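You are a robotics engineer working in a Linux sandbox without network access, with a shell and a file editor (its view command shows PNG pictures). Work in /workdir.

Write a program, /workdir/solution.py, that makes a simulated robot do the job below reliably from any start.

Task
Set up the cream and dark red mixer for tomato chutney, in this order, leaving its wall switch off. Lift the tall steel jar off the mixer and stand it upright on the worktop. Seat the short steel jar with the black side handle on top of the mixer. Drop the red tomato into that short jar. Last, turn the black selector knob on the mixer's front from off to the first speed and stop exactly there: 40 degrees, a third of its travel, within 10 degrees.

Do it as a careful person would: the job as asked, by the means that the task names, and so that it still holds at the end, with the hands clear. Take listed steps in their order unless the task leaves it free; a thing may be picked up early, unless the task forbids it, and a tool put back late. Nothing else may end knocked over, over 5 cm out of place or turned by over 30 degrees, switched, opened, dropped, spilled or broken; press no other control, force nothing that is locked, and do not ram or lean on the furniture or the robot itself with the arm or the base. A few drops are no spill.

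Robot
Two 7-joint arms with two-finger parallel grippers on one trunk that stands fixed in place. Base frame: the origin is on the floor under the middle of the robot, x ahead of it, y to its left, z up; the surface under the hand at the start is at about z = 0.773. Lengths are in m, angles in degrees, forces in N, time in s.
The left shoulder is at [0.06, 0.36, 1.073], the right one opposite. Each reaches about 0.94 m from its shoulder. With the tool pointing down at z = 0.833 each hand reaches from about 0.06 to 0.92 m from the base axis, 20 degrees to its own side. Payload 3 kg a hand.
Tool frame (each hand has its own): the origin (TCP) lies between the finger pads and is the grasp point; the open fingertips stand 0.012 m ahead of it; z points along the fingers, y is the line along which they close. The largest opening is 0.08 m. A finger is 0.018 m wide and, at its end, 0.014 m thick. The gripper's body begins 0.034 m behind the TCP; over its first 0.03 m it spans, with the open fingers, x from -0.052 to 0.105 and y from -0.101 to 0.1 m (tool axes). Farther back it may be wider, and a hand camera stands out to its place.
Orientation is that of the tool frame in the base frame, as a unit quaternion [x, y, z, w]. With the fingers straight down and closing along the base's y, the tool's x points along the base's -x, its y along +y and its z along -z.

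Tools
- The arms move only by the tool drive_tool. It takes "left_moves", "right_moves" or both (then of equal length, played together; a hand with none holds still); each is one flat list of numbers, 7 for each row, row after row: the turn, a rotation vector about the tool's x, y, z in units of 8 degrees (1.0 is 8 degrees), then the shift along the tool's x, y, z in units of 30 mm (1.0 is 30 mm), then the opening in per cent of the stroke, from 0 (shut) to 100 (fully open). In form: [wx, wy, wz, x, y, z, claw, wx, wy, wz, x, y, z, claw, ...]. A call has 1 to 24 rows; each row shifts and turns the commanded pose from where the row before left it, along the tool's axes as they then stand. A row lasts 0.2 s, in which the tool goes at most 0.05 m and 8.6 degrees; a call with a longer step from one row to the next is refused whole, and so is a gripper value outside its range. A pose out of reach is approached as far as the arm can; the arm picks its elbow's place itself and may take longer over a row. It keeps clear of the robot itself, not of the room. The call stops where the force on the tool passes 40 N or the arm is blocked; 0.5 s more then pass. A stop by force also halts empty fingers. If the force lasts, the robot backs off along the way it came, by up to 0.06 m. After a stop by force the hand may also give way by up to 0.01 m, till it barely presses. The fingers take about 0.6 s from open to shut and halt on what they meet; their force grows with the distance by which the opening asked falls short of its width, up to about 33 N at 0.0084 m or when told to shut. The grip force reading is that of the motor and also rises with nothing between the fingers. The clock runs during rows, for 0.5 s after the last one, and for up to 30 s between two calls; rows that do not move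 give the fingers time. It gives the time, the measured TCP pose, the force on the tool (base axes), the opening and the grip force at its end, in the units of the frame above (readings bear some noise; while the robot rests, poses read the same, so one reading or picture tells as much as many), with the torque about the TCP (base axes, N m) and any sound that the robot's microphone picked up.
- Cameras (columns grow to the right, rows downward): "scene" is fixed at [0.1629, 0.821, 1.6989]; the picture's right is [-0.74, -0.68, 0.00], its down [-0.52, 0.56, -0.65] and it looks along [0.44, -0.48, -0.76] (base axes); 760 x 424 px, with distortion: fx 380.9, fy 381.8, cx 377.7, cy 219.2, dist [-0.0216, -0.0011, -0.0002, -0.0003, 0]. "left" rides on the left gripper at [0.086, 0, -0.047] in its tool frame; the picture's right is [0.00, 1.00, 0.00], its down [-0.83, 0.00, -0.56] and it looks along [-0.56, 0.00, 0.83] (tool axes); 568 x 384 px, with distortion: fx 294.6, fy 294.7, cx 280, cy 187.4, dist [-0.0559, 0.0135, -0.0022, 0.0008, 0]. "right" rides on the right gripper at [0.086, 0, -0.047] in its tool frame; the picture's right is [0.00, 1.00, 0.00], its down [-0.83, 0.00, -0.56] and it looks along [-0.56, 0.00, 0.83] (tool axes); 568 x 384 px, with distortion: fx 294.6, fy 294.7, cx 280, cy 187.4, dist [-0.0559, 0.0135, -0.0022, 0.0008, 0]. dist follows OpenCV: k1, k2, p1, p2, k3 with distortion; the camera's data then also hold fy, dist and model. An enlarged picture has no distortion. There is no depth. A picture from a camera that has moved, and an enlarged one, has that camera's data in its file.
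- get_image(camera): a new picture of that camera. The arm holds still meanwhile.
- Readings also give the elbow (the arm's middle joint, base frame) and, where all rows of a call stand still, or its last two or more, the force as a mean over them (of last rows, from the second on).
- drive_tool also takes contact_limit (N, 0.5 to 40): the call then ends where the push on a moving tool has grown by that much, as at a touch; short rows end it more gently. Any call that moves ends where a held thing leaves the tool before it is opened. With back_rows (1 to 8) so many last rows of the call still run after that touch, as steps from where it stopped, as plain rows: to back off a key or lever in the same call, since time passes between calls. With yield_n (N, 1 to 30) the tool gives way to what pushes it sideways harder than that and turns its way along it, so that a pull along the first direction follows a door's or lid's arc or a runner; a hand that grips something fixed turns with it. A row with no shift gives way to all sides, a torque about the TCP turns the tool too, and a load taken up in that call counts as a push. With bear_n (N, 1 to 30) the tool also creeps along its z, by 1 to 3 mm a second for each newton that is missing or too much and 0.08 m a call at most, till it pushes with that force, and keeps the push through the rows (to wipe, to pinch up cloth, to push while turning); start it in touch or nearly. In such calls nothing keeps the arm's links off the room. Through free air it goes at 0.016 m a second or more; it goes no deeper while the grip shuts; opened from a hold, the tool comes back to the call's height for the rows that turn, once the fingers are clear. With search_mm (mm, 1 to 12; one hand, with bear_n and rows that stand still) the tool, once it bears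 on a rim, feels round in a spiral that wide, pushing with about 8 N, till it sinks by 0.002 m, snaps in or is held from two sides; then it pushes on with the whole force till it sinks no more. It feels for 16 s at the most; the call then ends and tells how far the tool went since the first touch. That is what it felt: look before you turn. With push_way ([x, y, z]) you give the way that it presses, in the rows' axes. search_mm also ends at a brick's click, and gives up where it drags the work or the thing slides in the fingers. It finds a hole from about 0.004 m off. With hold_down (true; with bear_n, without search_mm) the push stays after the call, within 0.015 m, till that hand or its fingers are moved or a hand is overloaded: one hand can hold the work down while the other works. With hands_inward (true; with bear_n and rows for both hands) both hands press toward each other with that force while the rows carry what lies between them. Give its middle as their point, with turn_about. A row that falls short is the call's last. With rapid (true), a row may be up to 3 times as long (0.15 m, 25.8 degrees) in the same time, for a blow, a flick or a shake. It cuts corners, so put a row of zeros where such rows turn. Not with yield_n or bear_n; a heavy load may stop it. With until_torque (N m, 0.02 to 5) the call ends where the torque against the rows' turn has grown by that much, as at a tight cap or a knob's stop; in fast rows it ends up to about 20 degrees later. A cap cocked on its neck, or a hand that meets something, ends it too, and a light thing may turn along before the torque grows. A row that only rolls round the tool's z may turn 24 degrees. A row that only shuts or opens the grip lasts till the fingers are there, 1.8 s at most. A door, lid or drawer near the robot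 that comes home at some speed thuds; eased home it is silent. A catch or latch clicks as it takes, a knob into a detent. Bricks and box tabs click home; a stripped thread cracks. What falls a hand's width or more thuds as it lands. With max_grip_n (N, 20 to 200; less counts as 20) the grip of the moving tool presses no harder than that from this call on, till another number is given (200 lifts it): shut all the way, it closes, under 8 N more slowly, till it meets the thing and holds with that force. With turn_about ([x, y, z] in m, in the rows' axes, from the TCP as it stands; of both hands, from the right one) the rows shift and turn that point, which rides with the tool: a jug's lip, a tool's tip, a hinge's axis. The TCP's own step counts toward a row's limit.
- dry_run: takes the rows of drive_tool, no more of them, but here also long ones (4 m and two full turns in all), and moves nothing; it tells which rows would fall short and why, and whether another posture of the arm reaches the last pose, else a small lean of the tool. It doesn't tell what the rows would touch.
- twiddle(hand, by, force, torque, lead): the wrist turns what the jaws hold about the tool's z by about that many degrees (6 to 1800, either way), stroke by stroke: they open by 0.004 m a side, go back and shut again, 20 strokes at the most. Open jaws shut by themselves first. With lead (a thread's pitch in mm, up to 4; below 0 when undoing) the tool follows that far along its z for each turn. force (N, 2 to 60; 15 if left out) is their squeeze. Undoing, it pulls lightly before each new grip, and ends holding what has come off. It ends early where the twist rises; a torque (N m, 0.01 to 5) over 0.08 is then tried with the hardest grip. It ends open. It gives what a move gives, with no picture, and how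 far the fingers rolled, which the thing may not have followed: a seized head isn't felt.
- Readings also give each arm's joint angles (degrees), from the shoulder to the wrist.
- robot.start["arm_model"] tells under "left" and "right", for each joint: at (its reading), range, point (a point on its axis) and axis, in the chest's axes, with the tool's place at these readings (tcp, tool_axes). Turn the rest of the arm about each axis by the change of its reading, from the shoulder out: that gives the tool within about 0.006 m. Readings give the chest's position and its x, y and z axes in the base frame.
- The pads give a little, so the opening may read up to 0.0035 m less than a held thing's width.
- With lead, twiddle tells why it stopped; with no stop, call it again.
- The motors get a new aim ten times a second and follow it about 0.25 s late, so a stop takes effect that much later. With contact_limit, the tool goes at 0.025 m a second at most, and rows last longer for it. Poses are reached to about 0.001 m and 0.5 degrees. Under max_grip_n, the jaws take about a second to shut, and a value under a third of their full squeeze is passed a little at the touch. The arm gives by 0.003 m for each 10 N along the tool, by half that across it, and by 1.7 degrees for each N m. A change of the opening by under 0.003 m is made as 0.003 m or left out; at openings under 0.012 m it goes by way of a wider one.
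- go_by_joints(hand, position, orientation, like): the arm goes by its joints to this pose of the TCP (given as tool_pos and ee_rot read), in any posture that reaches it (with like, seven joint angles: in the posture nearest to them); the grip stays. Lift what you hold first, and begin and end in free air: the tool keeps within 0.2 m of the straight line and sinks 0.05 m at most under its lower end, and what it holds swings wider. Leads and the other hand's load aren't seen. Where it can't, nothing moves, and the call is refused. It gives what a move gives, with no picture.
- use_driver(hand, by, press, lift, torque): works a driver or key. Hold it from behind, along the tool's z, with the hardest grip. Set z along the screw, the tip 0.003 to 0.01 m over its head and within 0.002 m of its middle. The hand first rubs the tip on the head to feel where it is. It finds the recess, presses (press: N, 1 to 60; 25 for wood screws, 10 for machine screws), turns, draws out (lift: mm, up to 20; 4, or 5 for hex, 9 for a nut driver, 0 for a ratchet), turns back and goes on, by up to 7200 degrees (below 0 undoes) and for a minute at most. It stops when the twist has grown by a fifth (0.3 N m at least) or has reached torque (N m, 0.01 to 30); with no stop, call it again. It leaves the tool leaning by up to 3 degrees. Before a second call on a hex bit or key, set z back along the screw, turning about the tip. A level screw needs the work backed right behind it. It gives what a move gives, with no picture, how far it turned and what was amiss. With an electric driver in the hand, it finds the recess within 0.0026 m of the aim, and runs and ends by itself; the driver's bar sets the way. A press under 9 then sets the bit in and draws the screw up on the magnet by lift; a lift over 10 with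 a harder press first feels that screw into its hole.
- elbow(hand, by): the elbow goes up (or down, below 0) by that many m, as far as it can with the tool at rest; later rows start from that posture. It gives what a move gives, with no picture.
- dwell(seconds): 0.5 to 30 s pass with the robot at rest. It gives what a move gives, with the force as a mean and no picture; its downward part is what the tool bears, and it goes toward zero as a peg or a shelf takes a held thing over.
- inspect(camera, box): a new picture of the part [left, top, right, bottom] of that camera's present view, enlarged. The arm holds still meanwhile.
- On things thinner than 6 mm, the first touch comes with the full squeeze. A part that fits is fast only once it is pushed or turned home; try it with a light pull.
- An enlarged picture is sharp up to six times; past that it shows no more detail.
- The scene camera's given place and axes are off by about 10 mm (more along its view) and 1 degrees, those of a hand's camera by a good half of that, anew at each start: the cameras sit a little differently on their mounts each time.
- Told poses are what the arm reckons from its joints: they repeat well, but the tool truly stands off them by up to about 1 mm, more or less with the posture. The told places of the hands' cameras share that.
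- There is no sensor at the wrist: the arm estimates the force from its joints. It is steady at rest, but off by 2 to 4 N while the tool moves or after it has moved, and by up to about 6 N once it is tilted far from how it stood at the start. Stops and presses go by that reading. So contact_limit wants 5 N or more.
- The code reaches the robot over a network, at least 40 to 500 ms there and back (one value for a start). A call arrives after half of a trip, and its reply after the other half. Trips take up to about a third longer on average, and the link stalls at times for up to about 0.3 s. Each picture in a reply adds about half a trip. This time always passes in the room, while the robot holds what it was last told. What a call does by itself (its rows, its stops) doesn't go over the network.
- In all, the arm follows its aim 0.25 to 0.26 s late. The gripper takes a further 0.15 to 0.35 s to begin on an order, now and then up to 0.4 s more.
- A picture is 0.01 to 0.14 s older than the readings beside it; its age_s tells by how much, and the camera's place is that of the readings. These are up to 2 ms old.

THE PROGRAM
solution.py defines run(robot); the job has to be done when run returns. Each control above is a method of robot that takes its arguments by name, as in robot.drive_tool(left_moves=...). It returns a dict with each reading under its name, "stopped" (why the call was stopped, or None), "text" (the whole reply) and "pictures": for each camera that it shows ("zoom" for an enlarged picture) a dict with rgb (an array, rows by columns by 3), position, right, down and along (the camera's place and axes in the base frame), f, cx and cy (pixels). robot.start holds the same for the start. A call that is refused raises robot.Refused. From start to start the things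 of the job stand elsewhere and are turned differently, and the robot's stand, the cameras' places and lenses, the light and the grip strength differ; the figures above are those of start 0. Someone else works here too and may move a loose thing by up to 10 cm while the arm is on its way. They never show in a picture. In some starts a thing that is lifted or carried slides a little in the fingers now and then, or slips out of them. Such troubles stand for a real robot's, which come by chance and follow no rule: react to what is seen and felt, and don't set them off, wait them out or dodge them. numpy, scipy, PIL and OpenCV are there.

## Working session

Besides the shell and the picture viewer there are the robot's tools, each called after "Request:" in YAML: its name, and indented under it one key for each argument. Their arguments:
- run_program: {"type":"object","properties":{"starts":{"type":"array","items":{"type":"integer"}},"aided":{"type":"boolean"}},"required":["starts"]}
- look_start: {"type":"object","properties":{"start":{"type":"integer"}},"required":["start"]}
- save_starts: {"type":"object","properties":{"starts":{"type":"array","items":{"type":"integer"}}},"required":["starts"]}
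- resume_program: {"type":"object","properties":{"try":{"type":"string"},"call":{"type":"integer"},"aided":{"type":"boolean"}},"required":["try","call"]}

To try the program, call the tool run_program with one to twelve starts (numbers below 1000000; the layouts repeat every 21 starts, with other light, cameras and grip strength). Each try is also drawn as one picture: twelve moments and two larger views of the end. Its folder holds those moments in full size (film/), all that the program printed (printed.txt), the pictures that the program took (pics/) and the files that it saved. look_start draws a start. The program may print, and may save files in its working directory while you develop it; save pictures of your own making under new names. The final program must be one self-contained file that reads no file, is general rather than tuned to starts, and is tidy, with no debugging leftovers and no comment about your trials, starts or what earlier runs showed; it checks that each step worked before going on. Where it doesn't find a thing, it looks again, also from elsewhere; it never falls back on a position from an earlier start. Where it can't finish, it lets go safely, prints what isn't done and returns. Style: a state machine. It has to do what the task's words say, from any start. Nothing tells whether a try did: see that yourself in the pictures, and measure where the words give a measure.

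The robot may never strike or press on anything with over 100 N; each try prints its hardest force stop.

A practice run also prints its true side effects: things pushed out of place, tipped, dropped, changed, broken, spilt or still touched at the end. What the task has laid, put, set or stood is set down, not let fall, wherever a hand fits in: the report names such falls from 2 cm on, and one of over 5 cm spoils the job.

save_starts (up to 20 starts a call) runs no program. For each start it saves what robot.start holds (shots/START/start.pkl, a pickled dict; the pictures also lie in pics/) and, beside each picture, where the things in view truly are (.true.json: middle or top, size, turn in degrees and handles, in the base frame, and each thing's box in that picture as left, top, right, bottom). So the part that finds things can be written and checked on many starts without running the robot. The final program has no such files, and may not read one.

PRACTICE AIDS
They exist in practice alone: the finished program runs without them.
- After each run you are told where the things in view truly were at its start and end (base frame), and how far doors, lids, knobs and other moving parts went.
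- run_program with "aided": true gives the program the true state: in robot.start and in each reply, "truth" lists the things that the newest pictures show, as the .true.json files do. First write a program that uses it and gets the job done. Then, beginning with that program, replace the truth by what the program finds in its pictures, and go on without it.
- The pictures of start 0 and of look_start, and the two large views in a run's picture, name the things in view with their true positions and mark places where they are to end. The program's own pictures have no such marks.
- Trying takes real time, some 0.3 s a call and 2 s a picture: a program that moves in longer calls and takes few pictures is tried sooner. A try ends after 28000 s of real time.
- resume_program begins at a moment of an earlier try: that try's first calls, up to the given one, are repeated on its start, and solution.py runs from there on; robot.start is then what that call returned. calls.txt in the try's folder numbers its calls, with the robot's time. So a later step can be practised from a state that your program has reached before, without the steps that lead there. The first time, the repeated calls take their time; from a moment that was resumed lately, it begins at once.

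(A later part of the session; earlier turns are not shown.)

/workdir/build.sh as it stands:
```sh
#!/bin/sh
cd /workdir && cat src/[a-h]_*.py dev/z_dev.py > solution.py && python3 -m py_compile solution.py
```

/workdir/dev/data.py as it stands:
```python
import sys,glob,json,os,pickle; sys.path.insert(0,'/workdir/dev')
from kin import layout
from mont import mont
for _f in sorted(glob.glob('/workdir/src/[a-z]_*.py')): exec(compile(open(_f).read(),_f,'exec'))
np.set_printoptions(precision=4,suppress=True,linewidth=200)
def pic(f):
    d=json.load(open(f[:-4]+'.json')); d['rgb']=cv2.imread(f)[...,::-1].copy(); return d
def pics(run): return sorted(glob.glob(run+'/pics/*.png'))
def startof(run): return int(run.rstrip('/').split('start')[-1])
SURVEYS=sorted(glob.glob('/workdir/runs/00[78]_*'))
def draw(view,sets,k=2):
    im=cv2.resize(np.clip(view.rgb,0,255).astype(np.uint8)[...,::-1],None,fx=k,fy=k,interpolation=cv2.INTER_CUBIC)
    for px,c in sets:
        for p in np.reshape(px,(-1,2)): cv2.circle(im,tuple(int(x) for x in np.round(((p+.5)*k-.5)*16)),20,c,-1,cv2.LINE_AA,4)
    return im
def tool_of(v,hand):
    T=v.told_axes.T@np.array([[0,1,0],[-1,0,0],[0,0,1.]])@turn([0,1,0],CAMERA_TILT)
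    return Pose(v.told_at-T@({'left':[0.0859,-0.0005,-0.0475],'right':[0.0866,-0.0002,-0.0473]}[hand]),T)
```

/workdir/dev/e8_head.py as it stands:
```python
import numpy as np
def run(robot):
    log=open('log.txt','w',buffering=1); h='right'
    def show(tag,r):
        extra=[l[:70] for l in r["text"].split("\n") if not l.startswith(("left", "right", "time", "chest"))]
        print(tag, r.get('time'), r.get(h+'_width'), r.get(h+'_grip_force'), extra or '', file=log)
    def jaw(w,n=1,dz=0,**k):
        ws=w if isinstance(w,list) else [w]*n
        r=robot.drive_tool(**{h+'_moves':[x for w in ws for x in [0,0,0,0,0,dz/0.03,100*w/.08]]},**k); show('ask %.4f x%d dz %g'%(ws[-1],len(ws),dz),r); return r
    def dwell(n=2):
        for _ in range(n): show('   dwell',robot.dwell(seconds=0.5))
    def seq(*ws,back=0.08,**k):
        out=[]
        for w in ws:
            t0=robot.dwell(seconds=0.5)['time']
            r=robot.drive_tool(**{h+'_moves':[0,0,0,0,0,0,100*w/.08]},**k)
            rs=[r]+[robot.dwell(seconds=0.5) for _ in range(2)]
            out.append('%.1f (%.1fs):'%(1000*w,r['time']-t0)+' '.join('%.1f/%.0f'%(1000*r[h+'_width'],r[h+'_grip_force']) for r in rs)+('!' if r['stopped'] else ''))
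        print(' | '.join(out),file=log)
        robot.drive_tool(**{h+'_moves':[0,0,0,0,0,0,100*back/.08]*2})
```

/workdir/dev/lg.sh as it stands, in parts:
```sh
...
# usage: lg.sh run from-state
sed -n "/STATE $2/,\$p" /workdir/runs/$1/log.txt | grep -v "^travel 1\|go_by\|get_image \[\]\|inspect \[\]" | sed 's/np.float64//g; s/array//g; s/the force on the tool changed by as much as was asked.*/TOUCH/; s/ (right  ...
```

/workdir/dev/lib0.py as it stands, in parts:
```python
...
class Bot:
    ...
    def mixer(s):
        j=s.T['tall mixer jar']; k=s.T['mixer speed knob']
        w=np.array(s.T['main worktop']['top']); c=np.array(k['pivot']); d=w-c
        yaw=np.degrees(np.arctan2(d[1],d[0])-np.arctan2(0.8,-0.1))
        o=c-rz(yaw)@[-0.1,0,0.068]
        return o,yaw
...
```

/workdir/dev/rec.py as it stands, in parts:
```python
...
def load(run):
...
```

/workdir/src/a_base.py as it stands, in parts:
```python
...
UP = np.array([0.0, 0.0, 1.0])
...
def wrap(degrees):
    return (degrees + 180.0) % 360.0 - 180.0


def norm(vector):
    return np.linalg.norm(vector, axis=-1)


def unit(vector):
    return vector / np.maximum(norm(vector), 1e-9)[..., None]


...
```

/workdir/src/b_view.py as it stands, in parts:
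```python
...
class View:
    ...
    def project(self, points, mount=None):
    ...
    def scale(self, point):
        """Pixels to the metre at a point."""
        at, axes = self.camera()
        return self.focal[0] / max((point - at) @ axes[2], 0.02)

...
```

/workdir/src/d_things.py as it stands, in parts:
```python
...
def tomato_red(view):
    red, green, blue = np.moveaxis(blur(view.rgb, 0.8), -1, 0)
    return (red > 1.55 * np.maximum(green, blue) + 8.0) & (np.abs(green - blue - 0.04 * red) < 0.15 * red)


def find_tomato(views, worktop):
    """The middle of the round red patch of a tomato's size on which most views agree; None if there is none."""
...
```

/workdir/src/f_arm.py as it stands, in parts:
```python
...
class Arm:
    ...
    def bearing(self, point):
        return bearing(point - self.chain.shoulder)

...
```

```bash
cd /workdir && cat > dev/tom.sh <<'EOF'
#!/bin/sh
for r in "$@"; do echo "== $r"; awk '/STATE take_tomato/{on=1} /STATE inspect/{on=0} on' /workdir/runs/$r/log.txt | awk '/^squeeze/{g=1} /STATE take/{g=0} /pic/{p=$0} /^squeeze/&&p{print p; p=""} g' | grep -v "^travel\|^    off\|w 0.0[78][0-9]* g" | sed 's/ q \[[^]]*\]//; s/drive . //; s/; the commanded.*//; s/ (right hand)//; s/ (left hand)//; s/get_image//' | cut -c1-130; done
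EOF
chmod +x dev/tom.sh; dev/tom.sh 031_start0 031_start3 031_start7 031_start8 031_start9; grep -h "^squeeze" runs/031_start{2,5,6}/log.txt
```

```text
== 031_start0
  pic 41  [('ripe tomato', [0.448, 0.106, 0.791], -83.0, 22, None, [0.757, 0.826])]
squeeze 0.0505 0.0512 2.4
  t 254.6 [0.4507, 0.1066, 0.796] F [-1.2, -1.0, -2.7] w 0.0502 g 3.7 
squeeze 0.049 0.0502 3.7
  t 257.7 [0.4501, 0.1072, 0.7962] F [-0.6, -1.0, -2.3] w 0.0493 g 6.2 
squeeze 0.0475 0.0493 6.2
  t 259.5 [0.4496, 0.1069, 0.8259] F [-1.6, -0.3, -3.5] w 0.049 g 6.9 
  t 261.6 [0.4474, 0.1062, 0.9666] F [-0.9, -1.3, -1.3] w 0.0474 g 0.1 ['heard: thud', 'stopped in row 8: the held thing left the 
SETBACK a move was stopped
STATE recover
== 031_start3
  pic 48  [('ripe tomato', [0.369, -0.272, 0.797], 106.0, 22, None, [0.763, 0.832])]
squeeze 0.0505 0.0505 2.3
  t 298.4 [0.3735, -0.272, 0.8012] F [-0.1, 1.8, 2.6] w 0.0498 g 4.4 
squeeze 0.049 0.0498 4.4
  t 301.9 [0.3735, -0.272, 0.8012] F [0.2, 1.7, 2.1] w 0.0441 g 19.8 ['stopped in row 2: the held thing left the tool
squeeze 0.0475 0.0441 19.8
  t 303.7 [0.3728, -0.272, 0.8305] F [-0.1, 1.0, -1.2] w 0.0479 g 1.4 
  t 307.7 [0.367, -0.2702, 1.1033] F [0.1, 1.1, -1.3] w 0.0483 g 0.0 
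SETBACK the load was lost
STATE recover
  pic 58  [('ripe tomato', [0.362, -0.191, 0.801], -75.0, 166, None, [0.77, 0.832])]
squeeze 0.0505 0.0502 0.0
  t 370.8 [0.3612, -0.1919, 0.8013] F [0.4, 0.2, 2.1] w 0.049 g 0.2 
squeeze 0.049 0.049 0.2
  t 374.3 [0.3612, -0.1919, 0.8013] F [0.5, 0.1, 1.6] w 0.0467 g 3.9 
squeeze 0.0475 0.0467 3.9
  t 377.6 [0.3613, -0.1919, 0.8013] F [0.7, 0.0, 1.7] w 0.0467 g 3.5 
squeeze 0.046 0.0467 3.5
  t 381.6 [0.3613, -0.1919, 0.8013] F [0.3, 0.2, 1.5] w 0.046 g 6.4 
squeeze 0.0445 0.046 6.4
  t 383.4 [0.3606, -0.1922, 0.8312] F [-0.3, 0.2, -1.9] w 0.0456 g 8.0 
  t 387.3 [0.3591, -0.1889, 1.1042] F [0.6, 1.0, -1.2] w 0.0456 g 8.1 
STATE drop_tomato
  t 390.7 [0.5974, -0.1953, 1.1034] F [-1.0, 0.6, 0.4] w 0.0456 g 8.5 
  t 394.1 [0.8351, -0.2009, 1.1039] F [-0.4, 0.3, 0.5] w 0.0456 g 8.0 
  t 399.2 [0.8353, -0.2005, 1.0388] F [-0.5, 1.2, 2.5] w 0.0456 g 8.4 
  t 400.6 [0.8353, -0.2005, 1.0388] F [-0.3, 1.2, 3.2] w 0.0536 g 0.0 
  t 402.9 [0.8352, -0.2, 1.0687] F [0.4, 0.0, -0.9] w 0.0536 g 0.0 
  t 404.3 [0.8349, -0.201, 1.118] F [0.0, 1.2, -0.6] w 0.0536 g 0.2 
== 031_start7
  pic 38  [('ripe tomato', [0.478, -0.119, 0.791], -144.0, 22, None, [0.756, 0.825])]
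squeeze 0.0505 0.0495 4.3
  t 226.1 [0.483, -0.1215, 0.7962] F [0.5, 0.8, 3.1] w 0.0493 g 5.0 
squeeze 0.049 0.0493 5.0
  t 227.8 [0.4828, -0.1211, 0.8258] F [1.2, 1.7, -0.5] w 0.0493 g 4.5 
  t 231.5 [0.4801, -0.1177, 1.0986] F [-2.0, 0.5, -1.4] w 0.0493 g 4.8 
STATE drop_tomato
  t 235.0 [0.6942, -0.2416, 1.0985] F [-1.1, 0.7, 2.0] w 0.0493 g 4.7 
  t 238.0 [0.8761, -0.3476, 1.0984] F [0.0, -0.9, 1.6] w 0.0491 g 4.3 ['stopped in row 11: the held thing left the tool
SETBACK a move was stopped
STATE recover
  t 238.9 [0.8759, -0.3474, 1.0987] F [-0.1, -0.9, 1.7] w 0.0491 g 4.2 
  t 243.3 [0.6778, -0.2324, 1.099] F [1.2, -1.8, 1.9] w 0.0491 g 3.8 
  t 248.0 [0.4794, -0.1187, 1.0988] F [0.3, -0.1, 0.9] w 0.0491 g 4.4 
  t 253.1 [0.4811, -0.1225, 0.8355] F [-0.2, 0.1, 1.5] w 0.0491 g 4.2 
  t 256.4 [0.481, -0.1221, 0.7973] F [-2.0, 0.9, 5.9] w 0.0491 g 4.1 
  pic 48  [('ripe tomato', [0.477, -0.118, 0.791], -142.0, 22, None, [0.756, 0.825])]
squeeze 0.0505 0.0506 2.0
  t 314.8 [0.4813, -0.1201, 0.7958] F [0.8, 1.0, 2.0] w 0.0493 g 4.7 
squeeze 0.049 0.0493 4.7
  t 316.5 [0.4811, -0.1202, 0.8255] F [1.1, -0.7, 1.9] w 0.0493 g 5.2 
  t 320.2 [0.4781, -0.1167, 1.0988] F [-0.9, -0.4, 0.8] w 0.0493 g 4.8 
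STATE drop_tomato
  t 323.7 [0.6938, -0.241, 1.099] F [-1.1, 0.5, -1.6] w 0.0493 g 5.1 
  t 326.5 [0.8732, -0.3433, 1.1] F [0.6, -0.5, 0.0] w 0.0491 g 3.4 ['stopped in row 11: the held thing left the tool
SETBACK a move was stopped
STATE recover
  t 327.4 [0.8737, -0.3432, 1.0993] F [0.4, -0.7, 0.3] w 0.0491 g 4.3 
  t 331.9 [0.6761, -0.2285, 1.0996] F [1.0, -2.1, -0.2] w 0.0491 g 3.8 
  t 336.4 [0.4785, -0.1144, 1.0991] F [0.3, -2.5, 2.2] w 0.0491 g 4.4 
  t 341.5 [0.482, -0.1178, 0.8363] F [-1.2, 0.3, 2.1] w 0.0491 g 3.4 
  t 344.8 [0.4823, -0.1175, 0.7974] F [1.9, -1.4, 4.9] w 0.0491 g 3.7 
  pic 58  [('ripe tomato', [0.477, -0.113, 0.791], -142.0, 22, None, [0.756, 0.825])]
squeeze 0.0505 0.0506 1.1
  t 405.2 [0.4806, -0.1144, 0.7956] F [0.1, 0.0, 4.1] w 0.0493 g 4.3 
squeeze 0.049 0.0493 4.3
  t 408.8 [0.4806, -0.1144, 0.7956] F [0.1, 0.2, 4.3] w 0.049 g 6.8 
squeeze 0.0475 0.049 6.8
  t 410.5 [0.4805, -0.1145, 0.8257] F [0.0, -1.2, 0.9] w 0.049 g 6.2 
  t 414.2 [0.4795, -0.1105, 1.0984] F [-0.4, -0.1, -0.4] w 0.049 g 6.6 
STATE drop_tomato
  t 417.8 [0.6934, -0.2379, 1.0985] F [-1.7, 0.1, 0.5] w 0.049 g 6.8 
  t 421.3 [0.9071, -0.3652, 1.0979] F [0.6, 0.4, 1.1] w 0.049 g 6.3 
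  t 426.2 [0.9075, -0.3653, 1.0331] F [0.7, 0.3, 1.8] w 0.049 g 6.5 
  t 427.5 [0.9075, -0.3653, 1.0334] F [0.8, 0.2, 2.4] w 0.0569 g 0.2 
  t 429.6 [0.9074, -0.3653, 1.0633] F [-0.8, -0.8, 0.6] w 0.0571 g 0.0 
  t 430.9 [0.9072, -0.3649, 1.1126] F [0.9, 0.6, 0.2] w 0.0571 g 0.2 
== 031_start8
  pic 38  [('ripe tomato', [0.27, -0.257, 0.789], -155.0, 22, None, [0.755, 0.823])]
squeeze 0.0505 0.0466 21.6
  t 229.7 [0.2698, -0.2583, 0.8226] F [1.0, -0.4, 0.3] w 0.0504 g 0.9 
SETBACK the load was lost
STATE recover
  pic 48  [('ripe tomato', [0.254, -0.28, 0.789], -178.0, 22, None, [0.755, 0.823])]
squeeze 0.0505 0.0502 0.2
  t 292.0 [0.254, -0.2808, 0.7923] F [0.3, 0.9, 1.1] w 0.0494 g 2.0 
squeeze 0.049 0.0494 2.0
  t 295.0 [0.254, -0.2807, 0.7924] F [0.4, 1.1, 1.2] w 0.048 g 4.6 
squeeze 0.0475 0.048 4.6
  t 296.7 [0.2544, -0.2807, 0.8225] F [0.0, 1.5, 0.6] w 0.048 g 4.5 
  t 298.4 [0.2544, -0.28, 0.8918] F [1.0, 1.0, 0.7] w 0.0468 g 0.1 ['stopped in row 6: the held thing left the tool
SETBACK a move was stopped
STATE recover
  pic 58  [('ripe tomato', [0.376, -0.393, 0.789], 139.0, 22, None, [0.755, 0.823])]
squeeze 0.0505 0.0492 7.4
  t 358.0 [0.3753, -0.3941, 0.8222] F [-0.4, 0.3, -2.2] w 0.0509 g 2.4 
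  t 361.7 [0.3745, -0.3912, 1.0966] F [-1.2, 0.4, -1.0] w 0.0509 g 2.0 
STATE drop_tomato
  t 367.1 [0.7919, -0.232, 1.0971] F [1.3, -1.7, -1.3] w 0.0509 g 1.6 
  t 372.0 [0.7924, -0.2322, 1.0324] F [1.5, -0.8, -0.5] w 0.0509 g 2.1 
  t 373.5 [0.7924, -0.2323, 1.0324] F [1.3, -0.8, 0.1] w 0.06 g 0.1 
  t 375.6 [0.7923, -0.2327, 1.0623] F [0.8, -1.0, -1.3] w 0.06 g 0.1 
  t 376.9 [0.7918, -0.232, 1.1129] F [1.2, -1.2, -1.1] w 0.06 g 0.1 
== 031_start9
  pic 54  [('ripe tomato', [0.398, 0.306, 0.801], 40.0, 22, None, [0.767, 0.836])]
squeeze 0.0505 0.0486 28.8
  t 343.6 [0.404, 0.3039, 0.8353] F [-0.9, -1.5, -1.3] w 0.05 g 0.1 
SETBACK the load was lost
STATE recover
  pic 64  [('ripe tomato', [0.398, 0.305, 0.801], 41.0, 22, None, [0.767, 0.836])]
squeeze 0.0505 0.05 0.0
  t 401.3 [0.4047, 0.3027, 0.8057] F [-1.3, -1.1, -0.9] w 0.0493 g 1.1 
squeeze 0.049 0.0493 1.1
  t 404.6 [0.4047, 0.3028, 0.8058] F [-1.2, -0.8, -0.8] w 0.0473 g 4.4 ['stopped in row 2: the held thing left the tool
squeeze 0.0475 0.0473 4.4
  t 407.6 [0.4047, 0.3028, 0.8058] F [-1.2, -0.8, -0.7] w 0.0473 g 5.0 
squeeze 0.046 0.0473 5.0
  t 409.3 [0.4047, 0.3029, 0.8358] F [-1.1, 0.1, -2.2] w 0.0473 g 4.3 
  t 413.0 [0.3952, 0.3046, 1.1091] F [-1.0, 0.2, -2.2] w 0.0473 g 5.0 
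STATE drop_tomato
  t 416.4 [0.6155, 0.1893, 1.1091] F [-1.1, -0.5, -1.3] w 0.0473 g 4.8 
  t 419.9 [0.8359, 0.0749, 1.1101] F [-0.5, 1.3, -1.4] w 0.0473 g 4.7 
  t 424.8 [0.8366, 0.074, 1.0458] F [0.6, 0.3, -1.7] w 0.0473 g 4.7 
  t 426.4 [0.8366, 0.074, 1.046] F [0.6, 0.3, -1.1] w 0.0553 g 0.0 
  t 428.4 [0.8363, 0.0742, 1.0757] F [0.8, 1.0, -1.9] w 0.0553 g 0.1 
  t 429.7 [0.8358, 0.0746, 1.1263] F [-0.2, 0.3, -0.2] w 0.0553 g 0.0 
squeeze 0.0505 0.0498 4.2
squeeze 0.049 0.0495 6.1
squeeze 0.0505 0.0521 7.9
squeeze 0.0505 0.051 3.5
squeeze 0.049 0.0504 4.5
squeeze 0.0475 0.0495 7.4
```

```bash
cd /workdir && cat dev/e8_head.py - > solution.py <<'EOF'
    def quick(w,n,back=0.08,**k):
        t0=robot.drive_tool(**{h+'_moves':[0,0,0,0,0,0,100*back/.08]*2})['time']
        r=robot.drive_tool(**{h+'_moves':[0,0,0,0,0,0,100*w/.08]*n},**k); d=robot.dwell(seconds=0.5)
        a,b=('%.1f/%.0f'%(1000*r[h+'_width'],r[h+'_grip_force']) for r in (r,d))
        odd=abs(r[h+'_width']-d[h+'_width'])>0.0004 or abs(r[h+'_grip_force']-d[h+'_grip_force'])>2
        return '%.1fs '%(r['time']-t0)+('<'+a+'> ' if odd else '')+b+('!' if r['stopped'] else '')
    print('free', ' | '.join(quick(.06,2) for _ in range(14)),file=log)
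    for w in (.048,.0485,.049,.0495,.050,.0505,.051,.0515,.052,.0525,.053):
        print(w, ' | '.join(quick(w,2) for _ in range(7)),file=log)
EOF
```

```text
(no output)
```

Request:
resume_program:
  try: "026_start4"
  call: 150

```text
start 4: the program ran to its end; ended at 630 s after 273 calls; force stops 0; side effects: ripe tomato broken; picture: runs/032_start4/film.png
truly, at the start (base frame, m): tall mixer jar middle [0.91, -0.352, 1.018], turned 0.0 degrees; main worktop top [0.683, 0.447, 0.773], turned 0.0 degrees; small mixer jar middle [0.472, -0.108, 0.826], turned 104.0 degrees; mixer jar seat top [0.885, -0.352, 0.933], turned 0.0 degrees; ripe tomato middle [0.464, -0.418, 0.791], turned -169.0 degrees; mixer speed knob middle [0.774, -0.353, 0.841], turned to 0.0 degrees (shut 0.0, open 120.0); puri press lid middle [0.701, 0.12, 0.897], turned to 110.0 degrees (shut 0.0, open 110.0); tall mixer jar lid middle [0.885, -0.352, 1.125], turned 0.0 degrees; pressure cooker lid middle [0.63, -0.7, 1.069], turned 150.0 degrees; brass mortar middle [0.664, -0.023, 0.816], turned 0.0 degrees; small mixer jar lid middle [0.484, 0.146, 0.794], turned 0.0 degrees; pressure cooker middle [0.64, -0.706, 0.97], turned 150.0 degrees
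truly, at the end (base frame, m): tall mixer jar middle [0.647, -0.192, 0.858], turned 1.0 degrees; main worktop top [0.683, 0.447, 0.773], turned 0.0 degrees; small mixer jar middle [0.873, -0.332, 0.986], turned 126.0 degrees; ripe tomato middle [0.466, -0.419, 0.791], turned -167.0 degrees; mixer speed knob middle [0.774, -0.353, 0.841], turned to 0.0 degrees (shut 0.0, open 120.0); top ladle drawer middle [0.451, -0.354, 0.619], slid to 0.051 (shut 0.0, open 0.43); tall mixer jar lid middle [0.623, -0.192, 0.965], turned 1.0 degrees; middle ladle drawer middle [0.423, -0.354, 0.41], slid to 0.0759 (shut 0.0, open 0.43); pressure cooker middle [0.64, -0.706, 0.97], turned 150.0 degrees; mixer grinder middle [0.885, -0.352, 0.864], turned -90.0 degrees; brass mortar middle [0.664, -0.023, 0.816], turned 0.0 degrees; peppercorn cup middle [0.836, -0.173, 0.811], turned 6.0 degrees
truly, parts that move: mixer speed knob turns from 0 (shut) to 120 (open) degrees: 0 at the start, 0 to 0 on the way, 0 at the end; puri press lid turns from 0 (shut) to 110 (open) degrees: 110 at the start, 110 to 110 on the way, 110 at the end; top ladle drawer slides from 0 (shut) to 430 (open) mm: 51 at the start, 51 to 51 on the way, 51 at the end; middle ladle drawer slides from 0 (shut) to 430 (open) mm: 75.9 at the start, 75.9 to 75.9 on the way, 75.9 at the end
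```

```bash
cd /workdir && cat runs/032*/log.txt | cut -c1-260
```

```text
free 1.4s 59.9/0 | 1.4s 59.9/0 | 1.4s 59.9/0 | 1.5s 59.9/0 | 1.4s 59.9/0 | 1.4s 59.9/0 | 1.4s 59.9/0 | 1.4s 59.9/0 | 1.4s 59.9/0 | 1.5s 59.9/0 | 1.4s 59.9/0 | 1.4s 59.9/0 | 1.4s 59.9/0 | 1.4s 59.9/0
0.048 2.1s 50.2/15 | 1.9s 50.0/14 | 2.0s 50.0/15 | 2.1s 50.0/15 | 1.9s 50.0/14 | 1.9s 50.0/14 | 2.2s 50.0/14
0.0485 1.9s 50.6/12 | 2.3s 50.2/10 | 1.9s 50.0/11 | 1.9s 50.0/11 | 1.9s 50.0/12 | 1.9s 50.0/11 | 1.9s 50.0/12
0.049 1.9s 50.2/10 | 1.9s 50.4/10 | 1.9s 50.4/10 | 2.2s 50.4/10 | 2.1s 50.4/10 | 1.9s 50.4/11 | 2.0s 50.4/10
0.0495 1.5s <45.0/21> 49.5/0! | 1.5s 49.7/0 | 1.4s 49.7/0 | 1.4s 49.7/0 | 1.5s 49.7/0 | 1.4s 49.7/0 | 1.4s 49.7/0
0.05 1.5s 49.7/0 | 1.4s 49.7/0 | 1.4s 49.7/0 | 1.9s 49.7/0 | 1.4s 49.7/0 | 1.4s 49.7/0 | 1.4s 49.7/0
0.0505 1.4s 50.6/0 | 1.2s 50.6/0 | 1.4s 50.6/0 | 1.4s 50.6/0 | 1.4s 50.6/0 | 1.4s 50.6/0 | 1.4s 50.6/0
0.051 1.4s 50.6/0 | 1.4s 50.6/0 | 1.4s 50.6/0 | 1.4s 50.6/0 | 1.4s 50.6/0 | 1.5s 50.6/0 | 1.4s 50.6/0
0.0515 1.4s 51.7/0 | 1.4s 51.7/0 | 1.4s 51.7/0 | 1.4s 51.7/0 | 1.5s 51.7/0 | 1.4s 51.7/0 | 1.4s 51.7/0
0.052 1.4s 51.7/0 | 1.2s 51.7/0 | 1.6s 51.7/0 | 1.4s 51.7/0 | 1.4s 51.7/0 | 1.4s 51.7/0 | 1.5s 51.7/0
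0.0525 1.4s 52.6/0 | 1.4s 52.6/0 | 1.4s 52.6/0 | 1.4s 52.6/0 | 1.4s 52.6/0 | 1.9s 52.6/0 | 1.4s 52.6/0
0.053 1.4s 52.6/0 | 1.4s 52.6/0 | 1.4s 52.6/0 | 1.4s 52.6/0 | 1.4s 52.6/0 | 1.4s 52.6/0 | 1.4s 52.6/0
```

```bash
cd /workdir && ./build.sh && cat dev/rec.py && cat > dev/t_tom.py <<'EOF'
import sys; sys.path.insert(0,'dev')
from rec import *
from PIL import Image, ImageDraw
tiles=[]
for run in sys.argv[1:]:
    for r in load(run):
        if r.state!='take_tomato' or 'ripe tomato' not in r.T or r.width<0.07: continue
        v=r.view(); t=np.array(r.T['ripe tomato']['centre']); m=find_tomato([v],r.mixer.origin[2])
        d=t-v.at; h=unit(d*[1,1,0])
        print(run,'dip %.0f dist %.2f'%(np.degrees(np.arcsin(-unit(d)[2])),norm(d)),'yaw rel',round(wrap(r.T['ripe tomato']['yaw']-bearing(h))), None if m is None else (1000*np.array([(m-t)@h,(m-t)@np.cross(UP,h),(m-t)[2]])).round(1))
        if norm(d)<0.15:
            p=v.project(t); k=0.042*v.scale(t); im=np.clip(v.rgb,0,255).astype(np.uint8).copy()
            mask=tomato_red(v); im[mask^ndimage.binary_erosion(mask)]=[0,255,0]
            tiles.append(Image.fromarray(im).crop([int(x) for x in (p[0]-k,p[1]-k,p[0]+k,p[1]+k)]).resize((240,240)))
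W=Image.new('RGB',(240*6,240*((len(tiles)+5)//6)))
for i,t in enumerate(tiles): W.paste(t,(240*(i%6),240*(i//6)))
W.save('view/tom.jpg')
EOF
python3 dev/t_tom.py 026_start1 026_start15 031_start{0,2,3,5,6,8,9}
```

```text
import builtins
LOG=[]
builtins.trace=lambda *a:LOG.append(a)
from data import *
def load(run):
    run=run if run.startswith('/') else '/workdir/runs/'+run
    R=pickle.load(open(run+'/rec.pkl','rb')); P=pics(run)[3:]; assert len(P)==len(R),(len(P),len(R))
    out=[]
    for i,(r,f) in enumerate(zip(R,P)):
        r=SimpleNamespace(**r); r.i=i; r.file=f; r.run=os.path.basename(run); r.tool=Pose(*r.tool); r.T={t['name']:t for t in r.truth or []}
        r.mixer,_,r.tall,r.short,r.tomato=[None if t is None else Pose(*t) for t in r.things]
        r.plan=r.plan and SimpleNamespace(**{k:Pose(*v) for k,v in r.plan.items()})
        r.view=(lambda r=r:View(dict(r.cam,rgb=cv2.imread(r.file)[...,::-1].copy()),r.mount)); out.append(r)
    return out
def runs(pat): return [d for d in sorted(glob.glob('/workdir/runs/'+pat)) if os.path.exists(d+'/rec.pkl')]
026_start1 dip 71 dist 0.19 yaw rel -22 [-1.6  0.5  1. ]
026_start1 dip 63 dist 0.15 yaw rel -23 [-1.5  0.9  1. ]
026_start15 dip 66 dist 0.20 yaw rel -72 [-2.1 -1.   2.2]
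026_start15 dip 57 dist 0.15 yaw rel -72 [-2.4 -1.   2.2]
031_start0 dip 52 dist 0.16 yaw rel 108 [-3.  -0.5  2.5]
031_start0 dip 36 dist 0.13 yaw rel 107 [-2.8 -1.1  2.5]
031_start2 dip 69 dist 0.19 yaw rel -84 [-2.4  1.1  2.4]
031_start2 dip 61 dist 0.15 yaw rel -85 [-2.7  1.2  2.4]
031_start3 dip 49 dist 0.15 yaw rel -90 [-3.3  0.8  2.1]
031_start3 dip 32 dist 0.13 yaw rel -88 [-4.7  1.2  2.1]
031_start3 dip 48 dist 0.15 yaw rel 76 [ 0.1  0.  -1.9]
031_start3 dip 32 dist 0.12 yaw rel 77 [ 1.1  0.3 -1.9]
031_start5 dip 55 dist 0.17 yaw rel 37 [-4.  -0.5  2.5]
031_start5 dip 42 dist 0.13 yaw rel 37 [-5.  -0.1  2.5]
031_start6 dip 63 dist 0.17 yaw rel 113 [-1.8 -2.   2.7]
031_start6 dip 52 dist 0.13 yaw rel 112 [-1.7 -2.   2.7]
031_start8 dip 74 dist 0.18 yaw rel -179 [-0.6 -0.6  1.8]
031_start8 dip 68 dist 0.13 yaw rel -179 [-0.6 -0.3  1.8]
031_start8 dip 75 dist 0.18 yaw rel 163 [-0.  -0.7  1.8]
031_start8 dip 68 dist 0.13 yaw rel 162 [-0.  -1.1  1.8]
031_start8 dip 74 dist 0.18 yaw rel 87 [-0.7 -0.6  1.8]
031_start8 dip 67 dist 0.13 yaw rel 86 [-0.9 -0.7  1.8]
031_start9 dip 44 dist 0.14 yaw rel -128 [-3.7  0.6  2.5]
031_start9 dip 25 dist 0.12 yaw rel -128 [-7.3  0.3  2.5]
031_start9 dip 44 dist 0.14 yaw rel -126 [-3.9  0.2  2.5]
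031_start9 dip 25 dist 0.12 yaw rel -127 [-8.3  0.1  2.5]
```

View /workdir/view/tom.jpg

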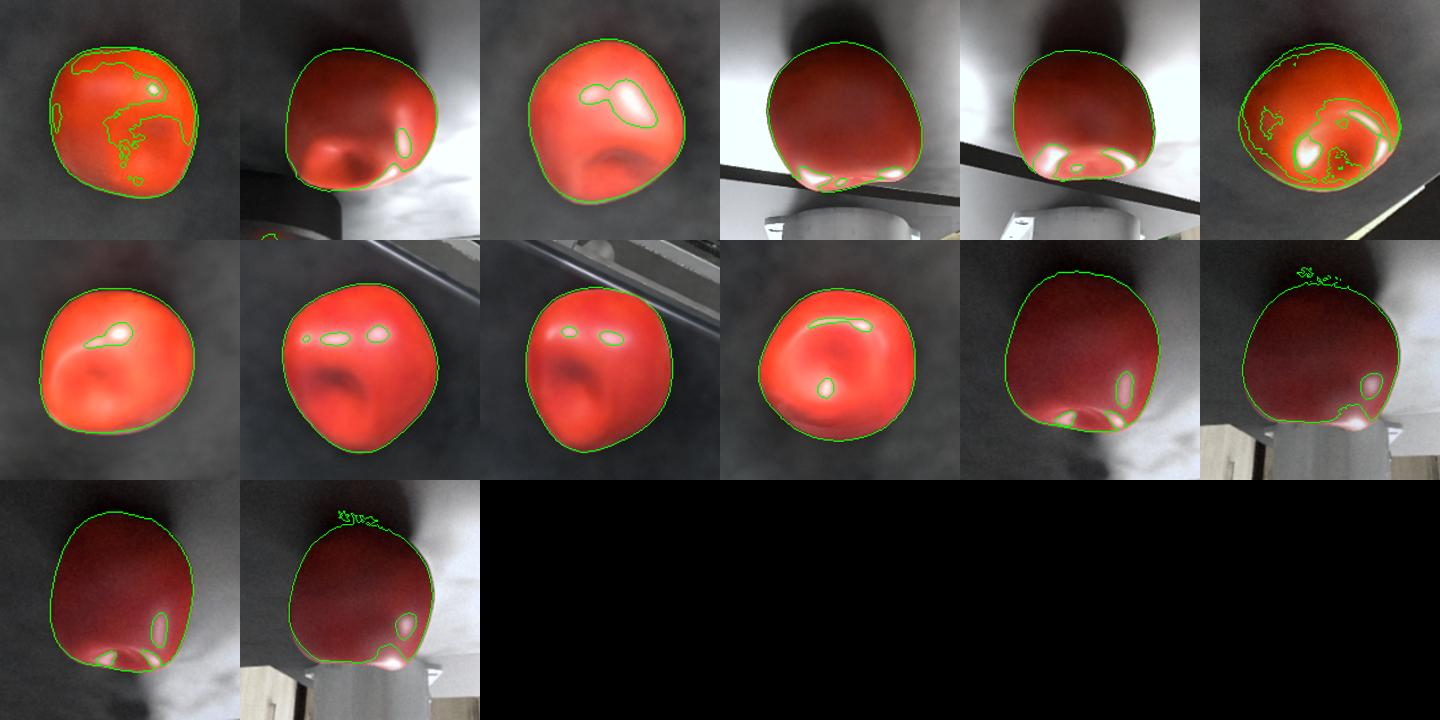

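```bash
cd /workdir && grep -v "^  pic\|^ring" runs/031_start9/log.txt | sed -n '1,/STATE take_short/p' | sed 's/np.float64//g; s/array//g; s/the force on the tool changed by as much as was asked.*/TOUCH/' | awk '/STATE survey|STATE inspect/{q=1} /STATE (take|stand|recover|calib)/{q=0} !(q && (/go_by/||/travel/))' | cut -c1-200 | head -70
```

```text
STATE find_mixer
STATE calibrate
travel 1 0.3805 47.4368
travel 2 -0.2833 47.4368
travel 2 -0.6686 47.4368
travel 2 -0.6427 47.4368
travel 2 0.5775 47.4368
travel 2 0.5769 47.4368
travel 2 0.5773 47.4368
SETBACK no clear way was found
STATE recover
STATE find_mixer
  go_by l t 2.4 [0.4936, 0.4367, 1.2737] F [-0.9, 1.4, -0.2] w 0.0801 g 0.0 q [-10, -24, 0, 114, 0, 84, 0] 
  go_by r t 4.6 [0.4931, -0.4372, 1.2731] F [0.2, -0.1, 0.0] w 0.0801 g 0.2 q [-10, -24, 0, 115, 0, 84, 0] 
STATE calibrate
travel 1 2.2174 47.4368
  go_by r t 7.3 [0.3601, -0.4399, 1.2927] F [-0.2, -0.4, -1.1] w 0.0801 g 0.0 q [-20, -45, 2, 127, 2, 93, -2] 
travel 1 2.9605 57.9487
  go_by l t 9.2 [0.6042, 0.1511, 1.2018] F [-0.2, -0.7, 0.2] w 0.0801 g 0.2 q [19, -6, 2, 112, 0, 58, 0] 
travel 1 2.5322 66.2072
  go_by l t 11.8 [0.6242, 0.0965, 1.2419] F [2.3, 1.1, -1.2] w 0.0801 g 0.1 q [25, 0, 10, 102, -44, 67, -41] 
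travel 1 2.9723 13.8016
  go_by l t 15.2 [0.6228, 0.1279, 1.2721] F [2.1, 1.3, 0.0] w 0.0801 g 0.0 q [22, -14, -2, 125, -50, 14, -116] 
mixer [0.8351 0.0771 0.7835] 5.2468 3 2 [-0.0044  0.0049  0.0046  0.0047 -0.0054 -0.003 ]
STATE inspect_mixer
on mixer [0.8363 0.0775 0.9435] [False, False, False, False] None
STATE survey
survey [False, False, False, False] [(([0.  , 0.  , 0.16]), (5.246842480105559)), (([-0.2235,  0.1467,  0.    ]), (138.0)), (([-0.4146,  0.2665,  0.    ]), (0.0))]
STATE take_tall_jar
plan stand the tall jar on the worktop 1440 -0.7237 11.6026 4.4376 [('grip', (55.0), (-90.0)), ('place', (55.0), (-150.0))]
travel 1 1.8222 32.4558
  go_by l t 55.4 [0.8353, 0.077, 1.2074] F [1.0, 0.8, -0.7] w 0.0801 g 0.0 q [21, 36, 1, 59, -17, 53, -152] 
  drive l t 56.9 [0.8352, 0.0771, 1.2075] F [0.9, 0.8, -0.7] w 0.0598 g 0.1 q [21, 36, 1, 59, -17, 53, -152] 
  drive l t 61.4 [0.8344, 0.0771, 1.151] F [0.0, 0.1, 0.1] w 0.0598 g 0.1 q [21, 34, 1, 69, -18, 45, -149] 
  drive l t 63.4 [0.8343, 0.0776, 1.151] F [-0.4, 0.0, 0.1] w 0.0336 g 37.7 q [21, 34, 1, 69, -18, 45, -149] 
  drive l t 65.7 [0.8343, 0.0772, 1.2074] F [0.5, 0.1, -6.6] w 0.0336 g 38.0 q [21, 35, 2, 60, -17, 53, -152] 
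STATE stand_tall_jar
  drive l t 69.6 [0.6007, -0.1054, 1.2077] F [0.4, 0.6, -5.1] w 0.0336 g 38.3 q [27, 10, 16, 98, -15, 39, -159] 
  drive l t 73.5 [0.366, -0.2871, 1.2081] F [0.3, 0.3, -6.8] w 0.0329 g 36.2 q [38, 11, 29, 98, -14, 38, -166] 
  drive l t 75.6 [0.3658, -0.2873, 1.1995] F [-0.7, -0.9, -5.8] w 0.0333 g 36.4 q [42, 11, 25, 100, -13, 36, -166] ["stopped in row 7 (left hand): TOUCH
  drive l t 76.5 [0.3661, -0.2877, 1.2029] F [-0.8, -0.4, -6.5] w 0.0333 g 37.2 q [42, 11, 25, 99, -13, 36, -166] 
  drive l t 79.1 [0.3659, -0.287, 1.187] F [-1.3, -0.6, -6.2] w 0.0333 g 36.8 q [42, 11, 25, 101, -14, 34, -166] ["stopped in row 9 (left hand): TOUCH
  drive l t 79.9 [0.3662, -0.2876, 1.1907] F [-1.2, -0.6, -6.8] w 0.0333 g 36.6 q [42, 11, 25, 100, -13, 35, -166] 
  drive l t 82.1 [0.3663, -0.2873, 1.1841] F [-2.1, 0.4, -8.1] w 0.0333 g 36.8 q [42, 11, 25, 101, -14, 34, -166] ["stopped in row 7 (left hand): TOUCH
  drive l t 83.0 [0.3664, -0.2873, 1.1848] F [-2.2, 0.4, -8.4] w 0.0333 g 36.8 q [42, 11, 25, 101, -14, 34, -166] 
tall jar down 0.1943
SETBACK something is under the tall jar
STATE recover
  drive l t 84.1 [0.3662, -0.2869, 1.2073] F [-1.2, -1.3, -7.2] w 0.0333 g 36.9 q [42, 11, 25, 99, -13, 37, -167] 
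  drive l t 89.6 [0.6004, -0.1052, 1.207] F [0.6, -0.4, -7.3] w 0.0333 g 36.6 q [29, 10, 14, 99, -15, 38, -159] 
  drive l t 95.1 [0.8346, 0.078, 1.2068] F [1.1, 0.7, -6.5] w 0.0333 g 36.7 q [20, 35, 3, 60, -18, 53, -151] 
  drive l t 96.2 [0.8351, 0.0779, 1.1903] F [-0.4, 1.1, -5.3] w 0.0333 g 36.5 q [20, 35, 3, 63, -19, 50, -150] 
  drive l t 98.5 [0.8354, 0.0775, 1.173] F [-1.1, 1.7, -6.1] w 0.0333 g 36.7 q [22, 35, 1, 65, -17, 48, -150] ["stopped in row 8 (left hand): TOUCH
  drive l t 99.4 [0.8358, 0.0771, 1.1762] F [1.6, 1.8, -6.7] w 0.0333 g 36.5 q [22, 35, 1, 65, -17, 49, -150] 
  drive l t 101.1 [0.835, 0.0771, 1.1729] F [1.6, -0.8, -3.9] w 0.0333 g 36.6 q [22, 35, 1, 66, -18, 48, -150] ["stopped in row 5 (left hand): TOUCH
  drive l t 102.6 [0.8351, 0.0774, 1.1731] F [2.5, -0.5, 0.3] w 0.0602 g 0.0 q [21, 34, 1, 66, -17, 48, -150] 
  drive l t 104.7 [0.8348, 0.0776, 1.2025] F [1.3, 1.2, -1.6] w 0.0602 g 0.0 q [21, 35, 1, 61, -17, 52, -151] 
  drive l t 106.0 [0.8344, 0.0769, 1.2527] F [2.0, 0.7, 0.7] w 0.0602 g 0.1 q [22, 39, 2, 48, -16, 62, -154] 
STATE inspect_mixer
  drive l t 107.5 [0.8354, 0.0773, 1.2527] F [1.3, 0.9, 0.8] w 0.0801 g 0.0 q [21, 39, 2, 47, -16, 62, -154] 
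on mixer [0.8386 0.078  0.9435] [False, False, False, False] None
STATE survey
survey [False, False, False, False] [(([0.  , 0.  , 0.16]), (5.246842480105559)), (([-0.2234,  0.1467,  0.    ]), (134.0)), (([-0.4141,  0.2673,  0.    ]), (0.0))]
STATE take_tall_jar
plan stand the tall jar on the worktop 1440 -0.8962 32.4557 4.4376 [('grip', (55.0), (-90.0)), ('place', (55.0), (-81.0))]
travel 1 1.8222 32.4558
  go_by l t 144.1 [0.8344, 0.0771, 1.2075] F [-0.2, 0.5, -0.3] w 0.0801 g 0.0 q [22, 35, 1, 60, -16, 53, -152] 
  drive l t 145.6 [0.8348, 0.0762, 1.2075] F [1.2, 0.4, 0.8] w 0.0598 g 0.0 q [22, 35, 1, 60, -16, 53, -152] 
  drive l t 150.1 [0.8346, 0.0764, 1.1509] F [0.9, 0.3, -0.4] w 0.0598 g 0.1 q [21, 34, 1, 69, -18, 45, -149] 
  drive l t 152.1 [0.8344, 0.0769, 1.1511] F [1.5, 2.6, 1.6] w 0.0329 g 37.8 q [21, 34, 1, 69, -18, 44, -149] 
```

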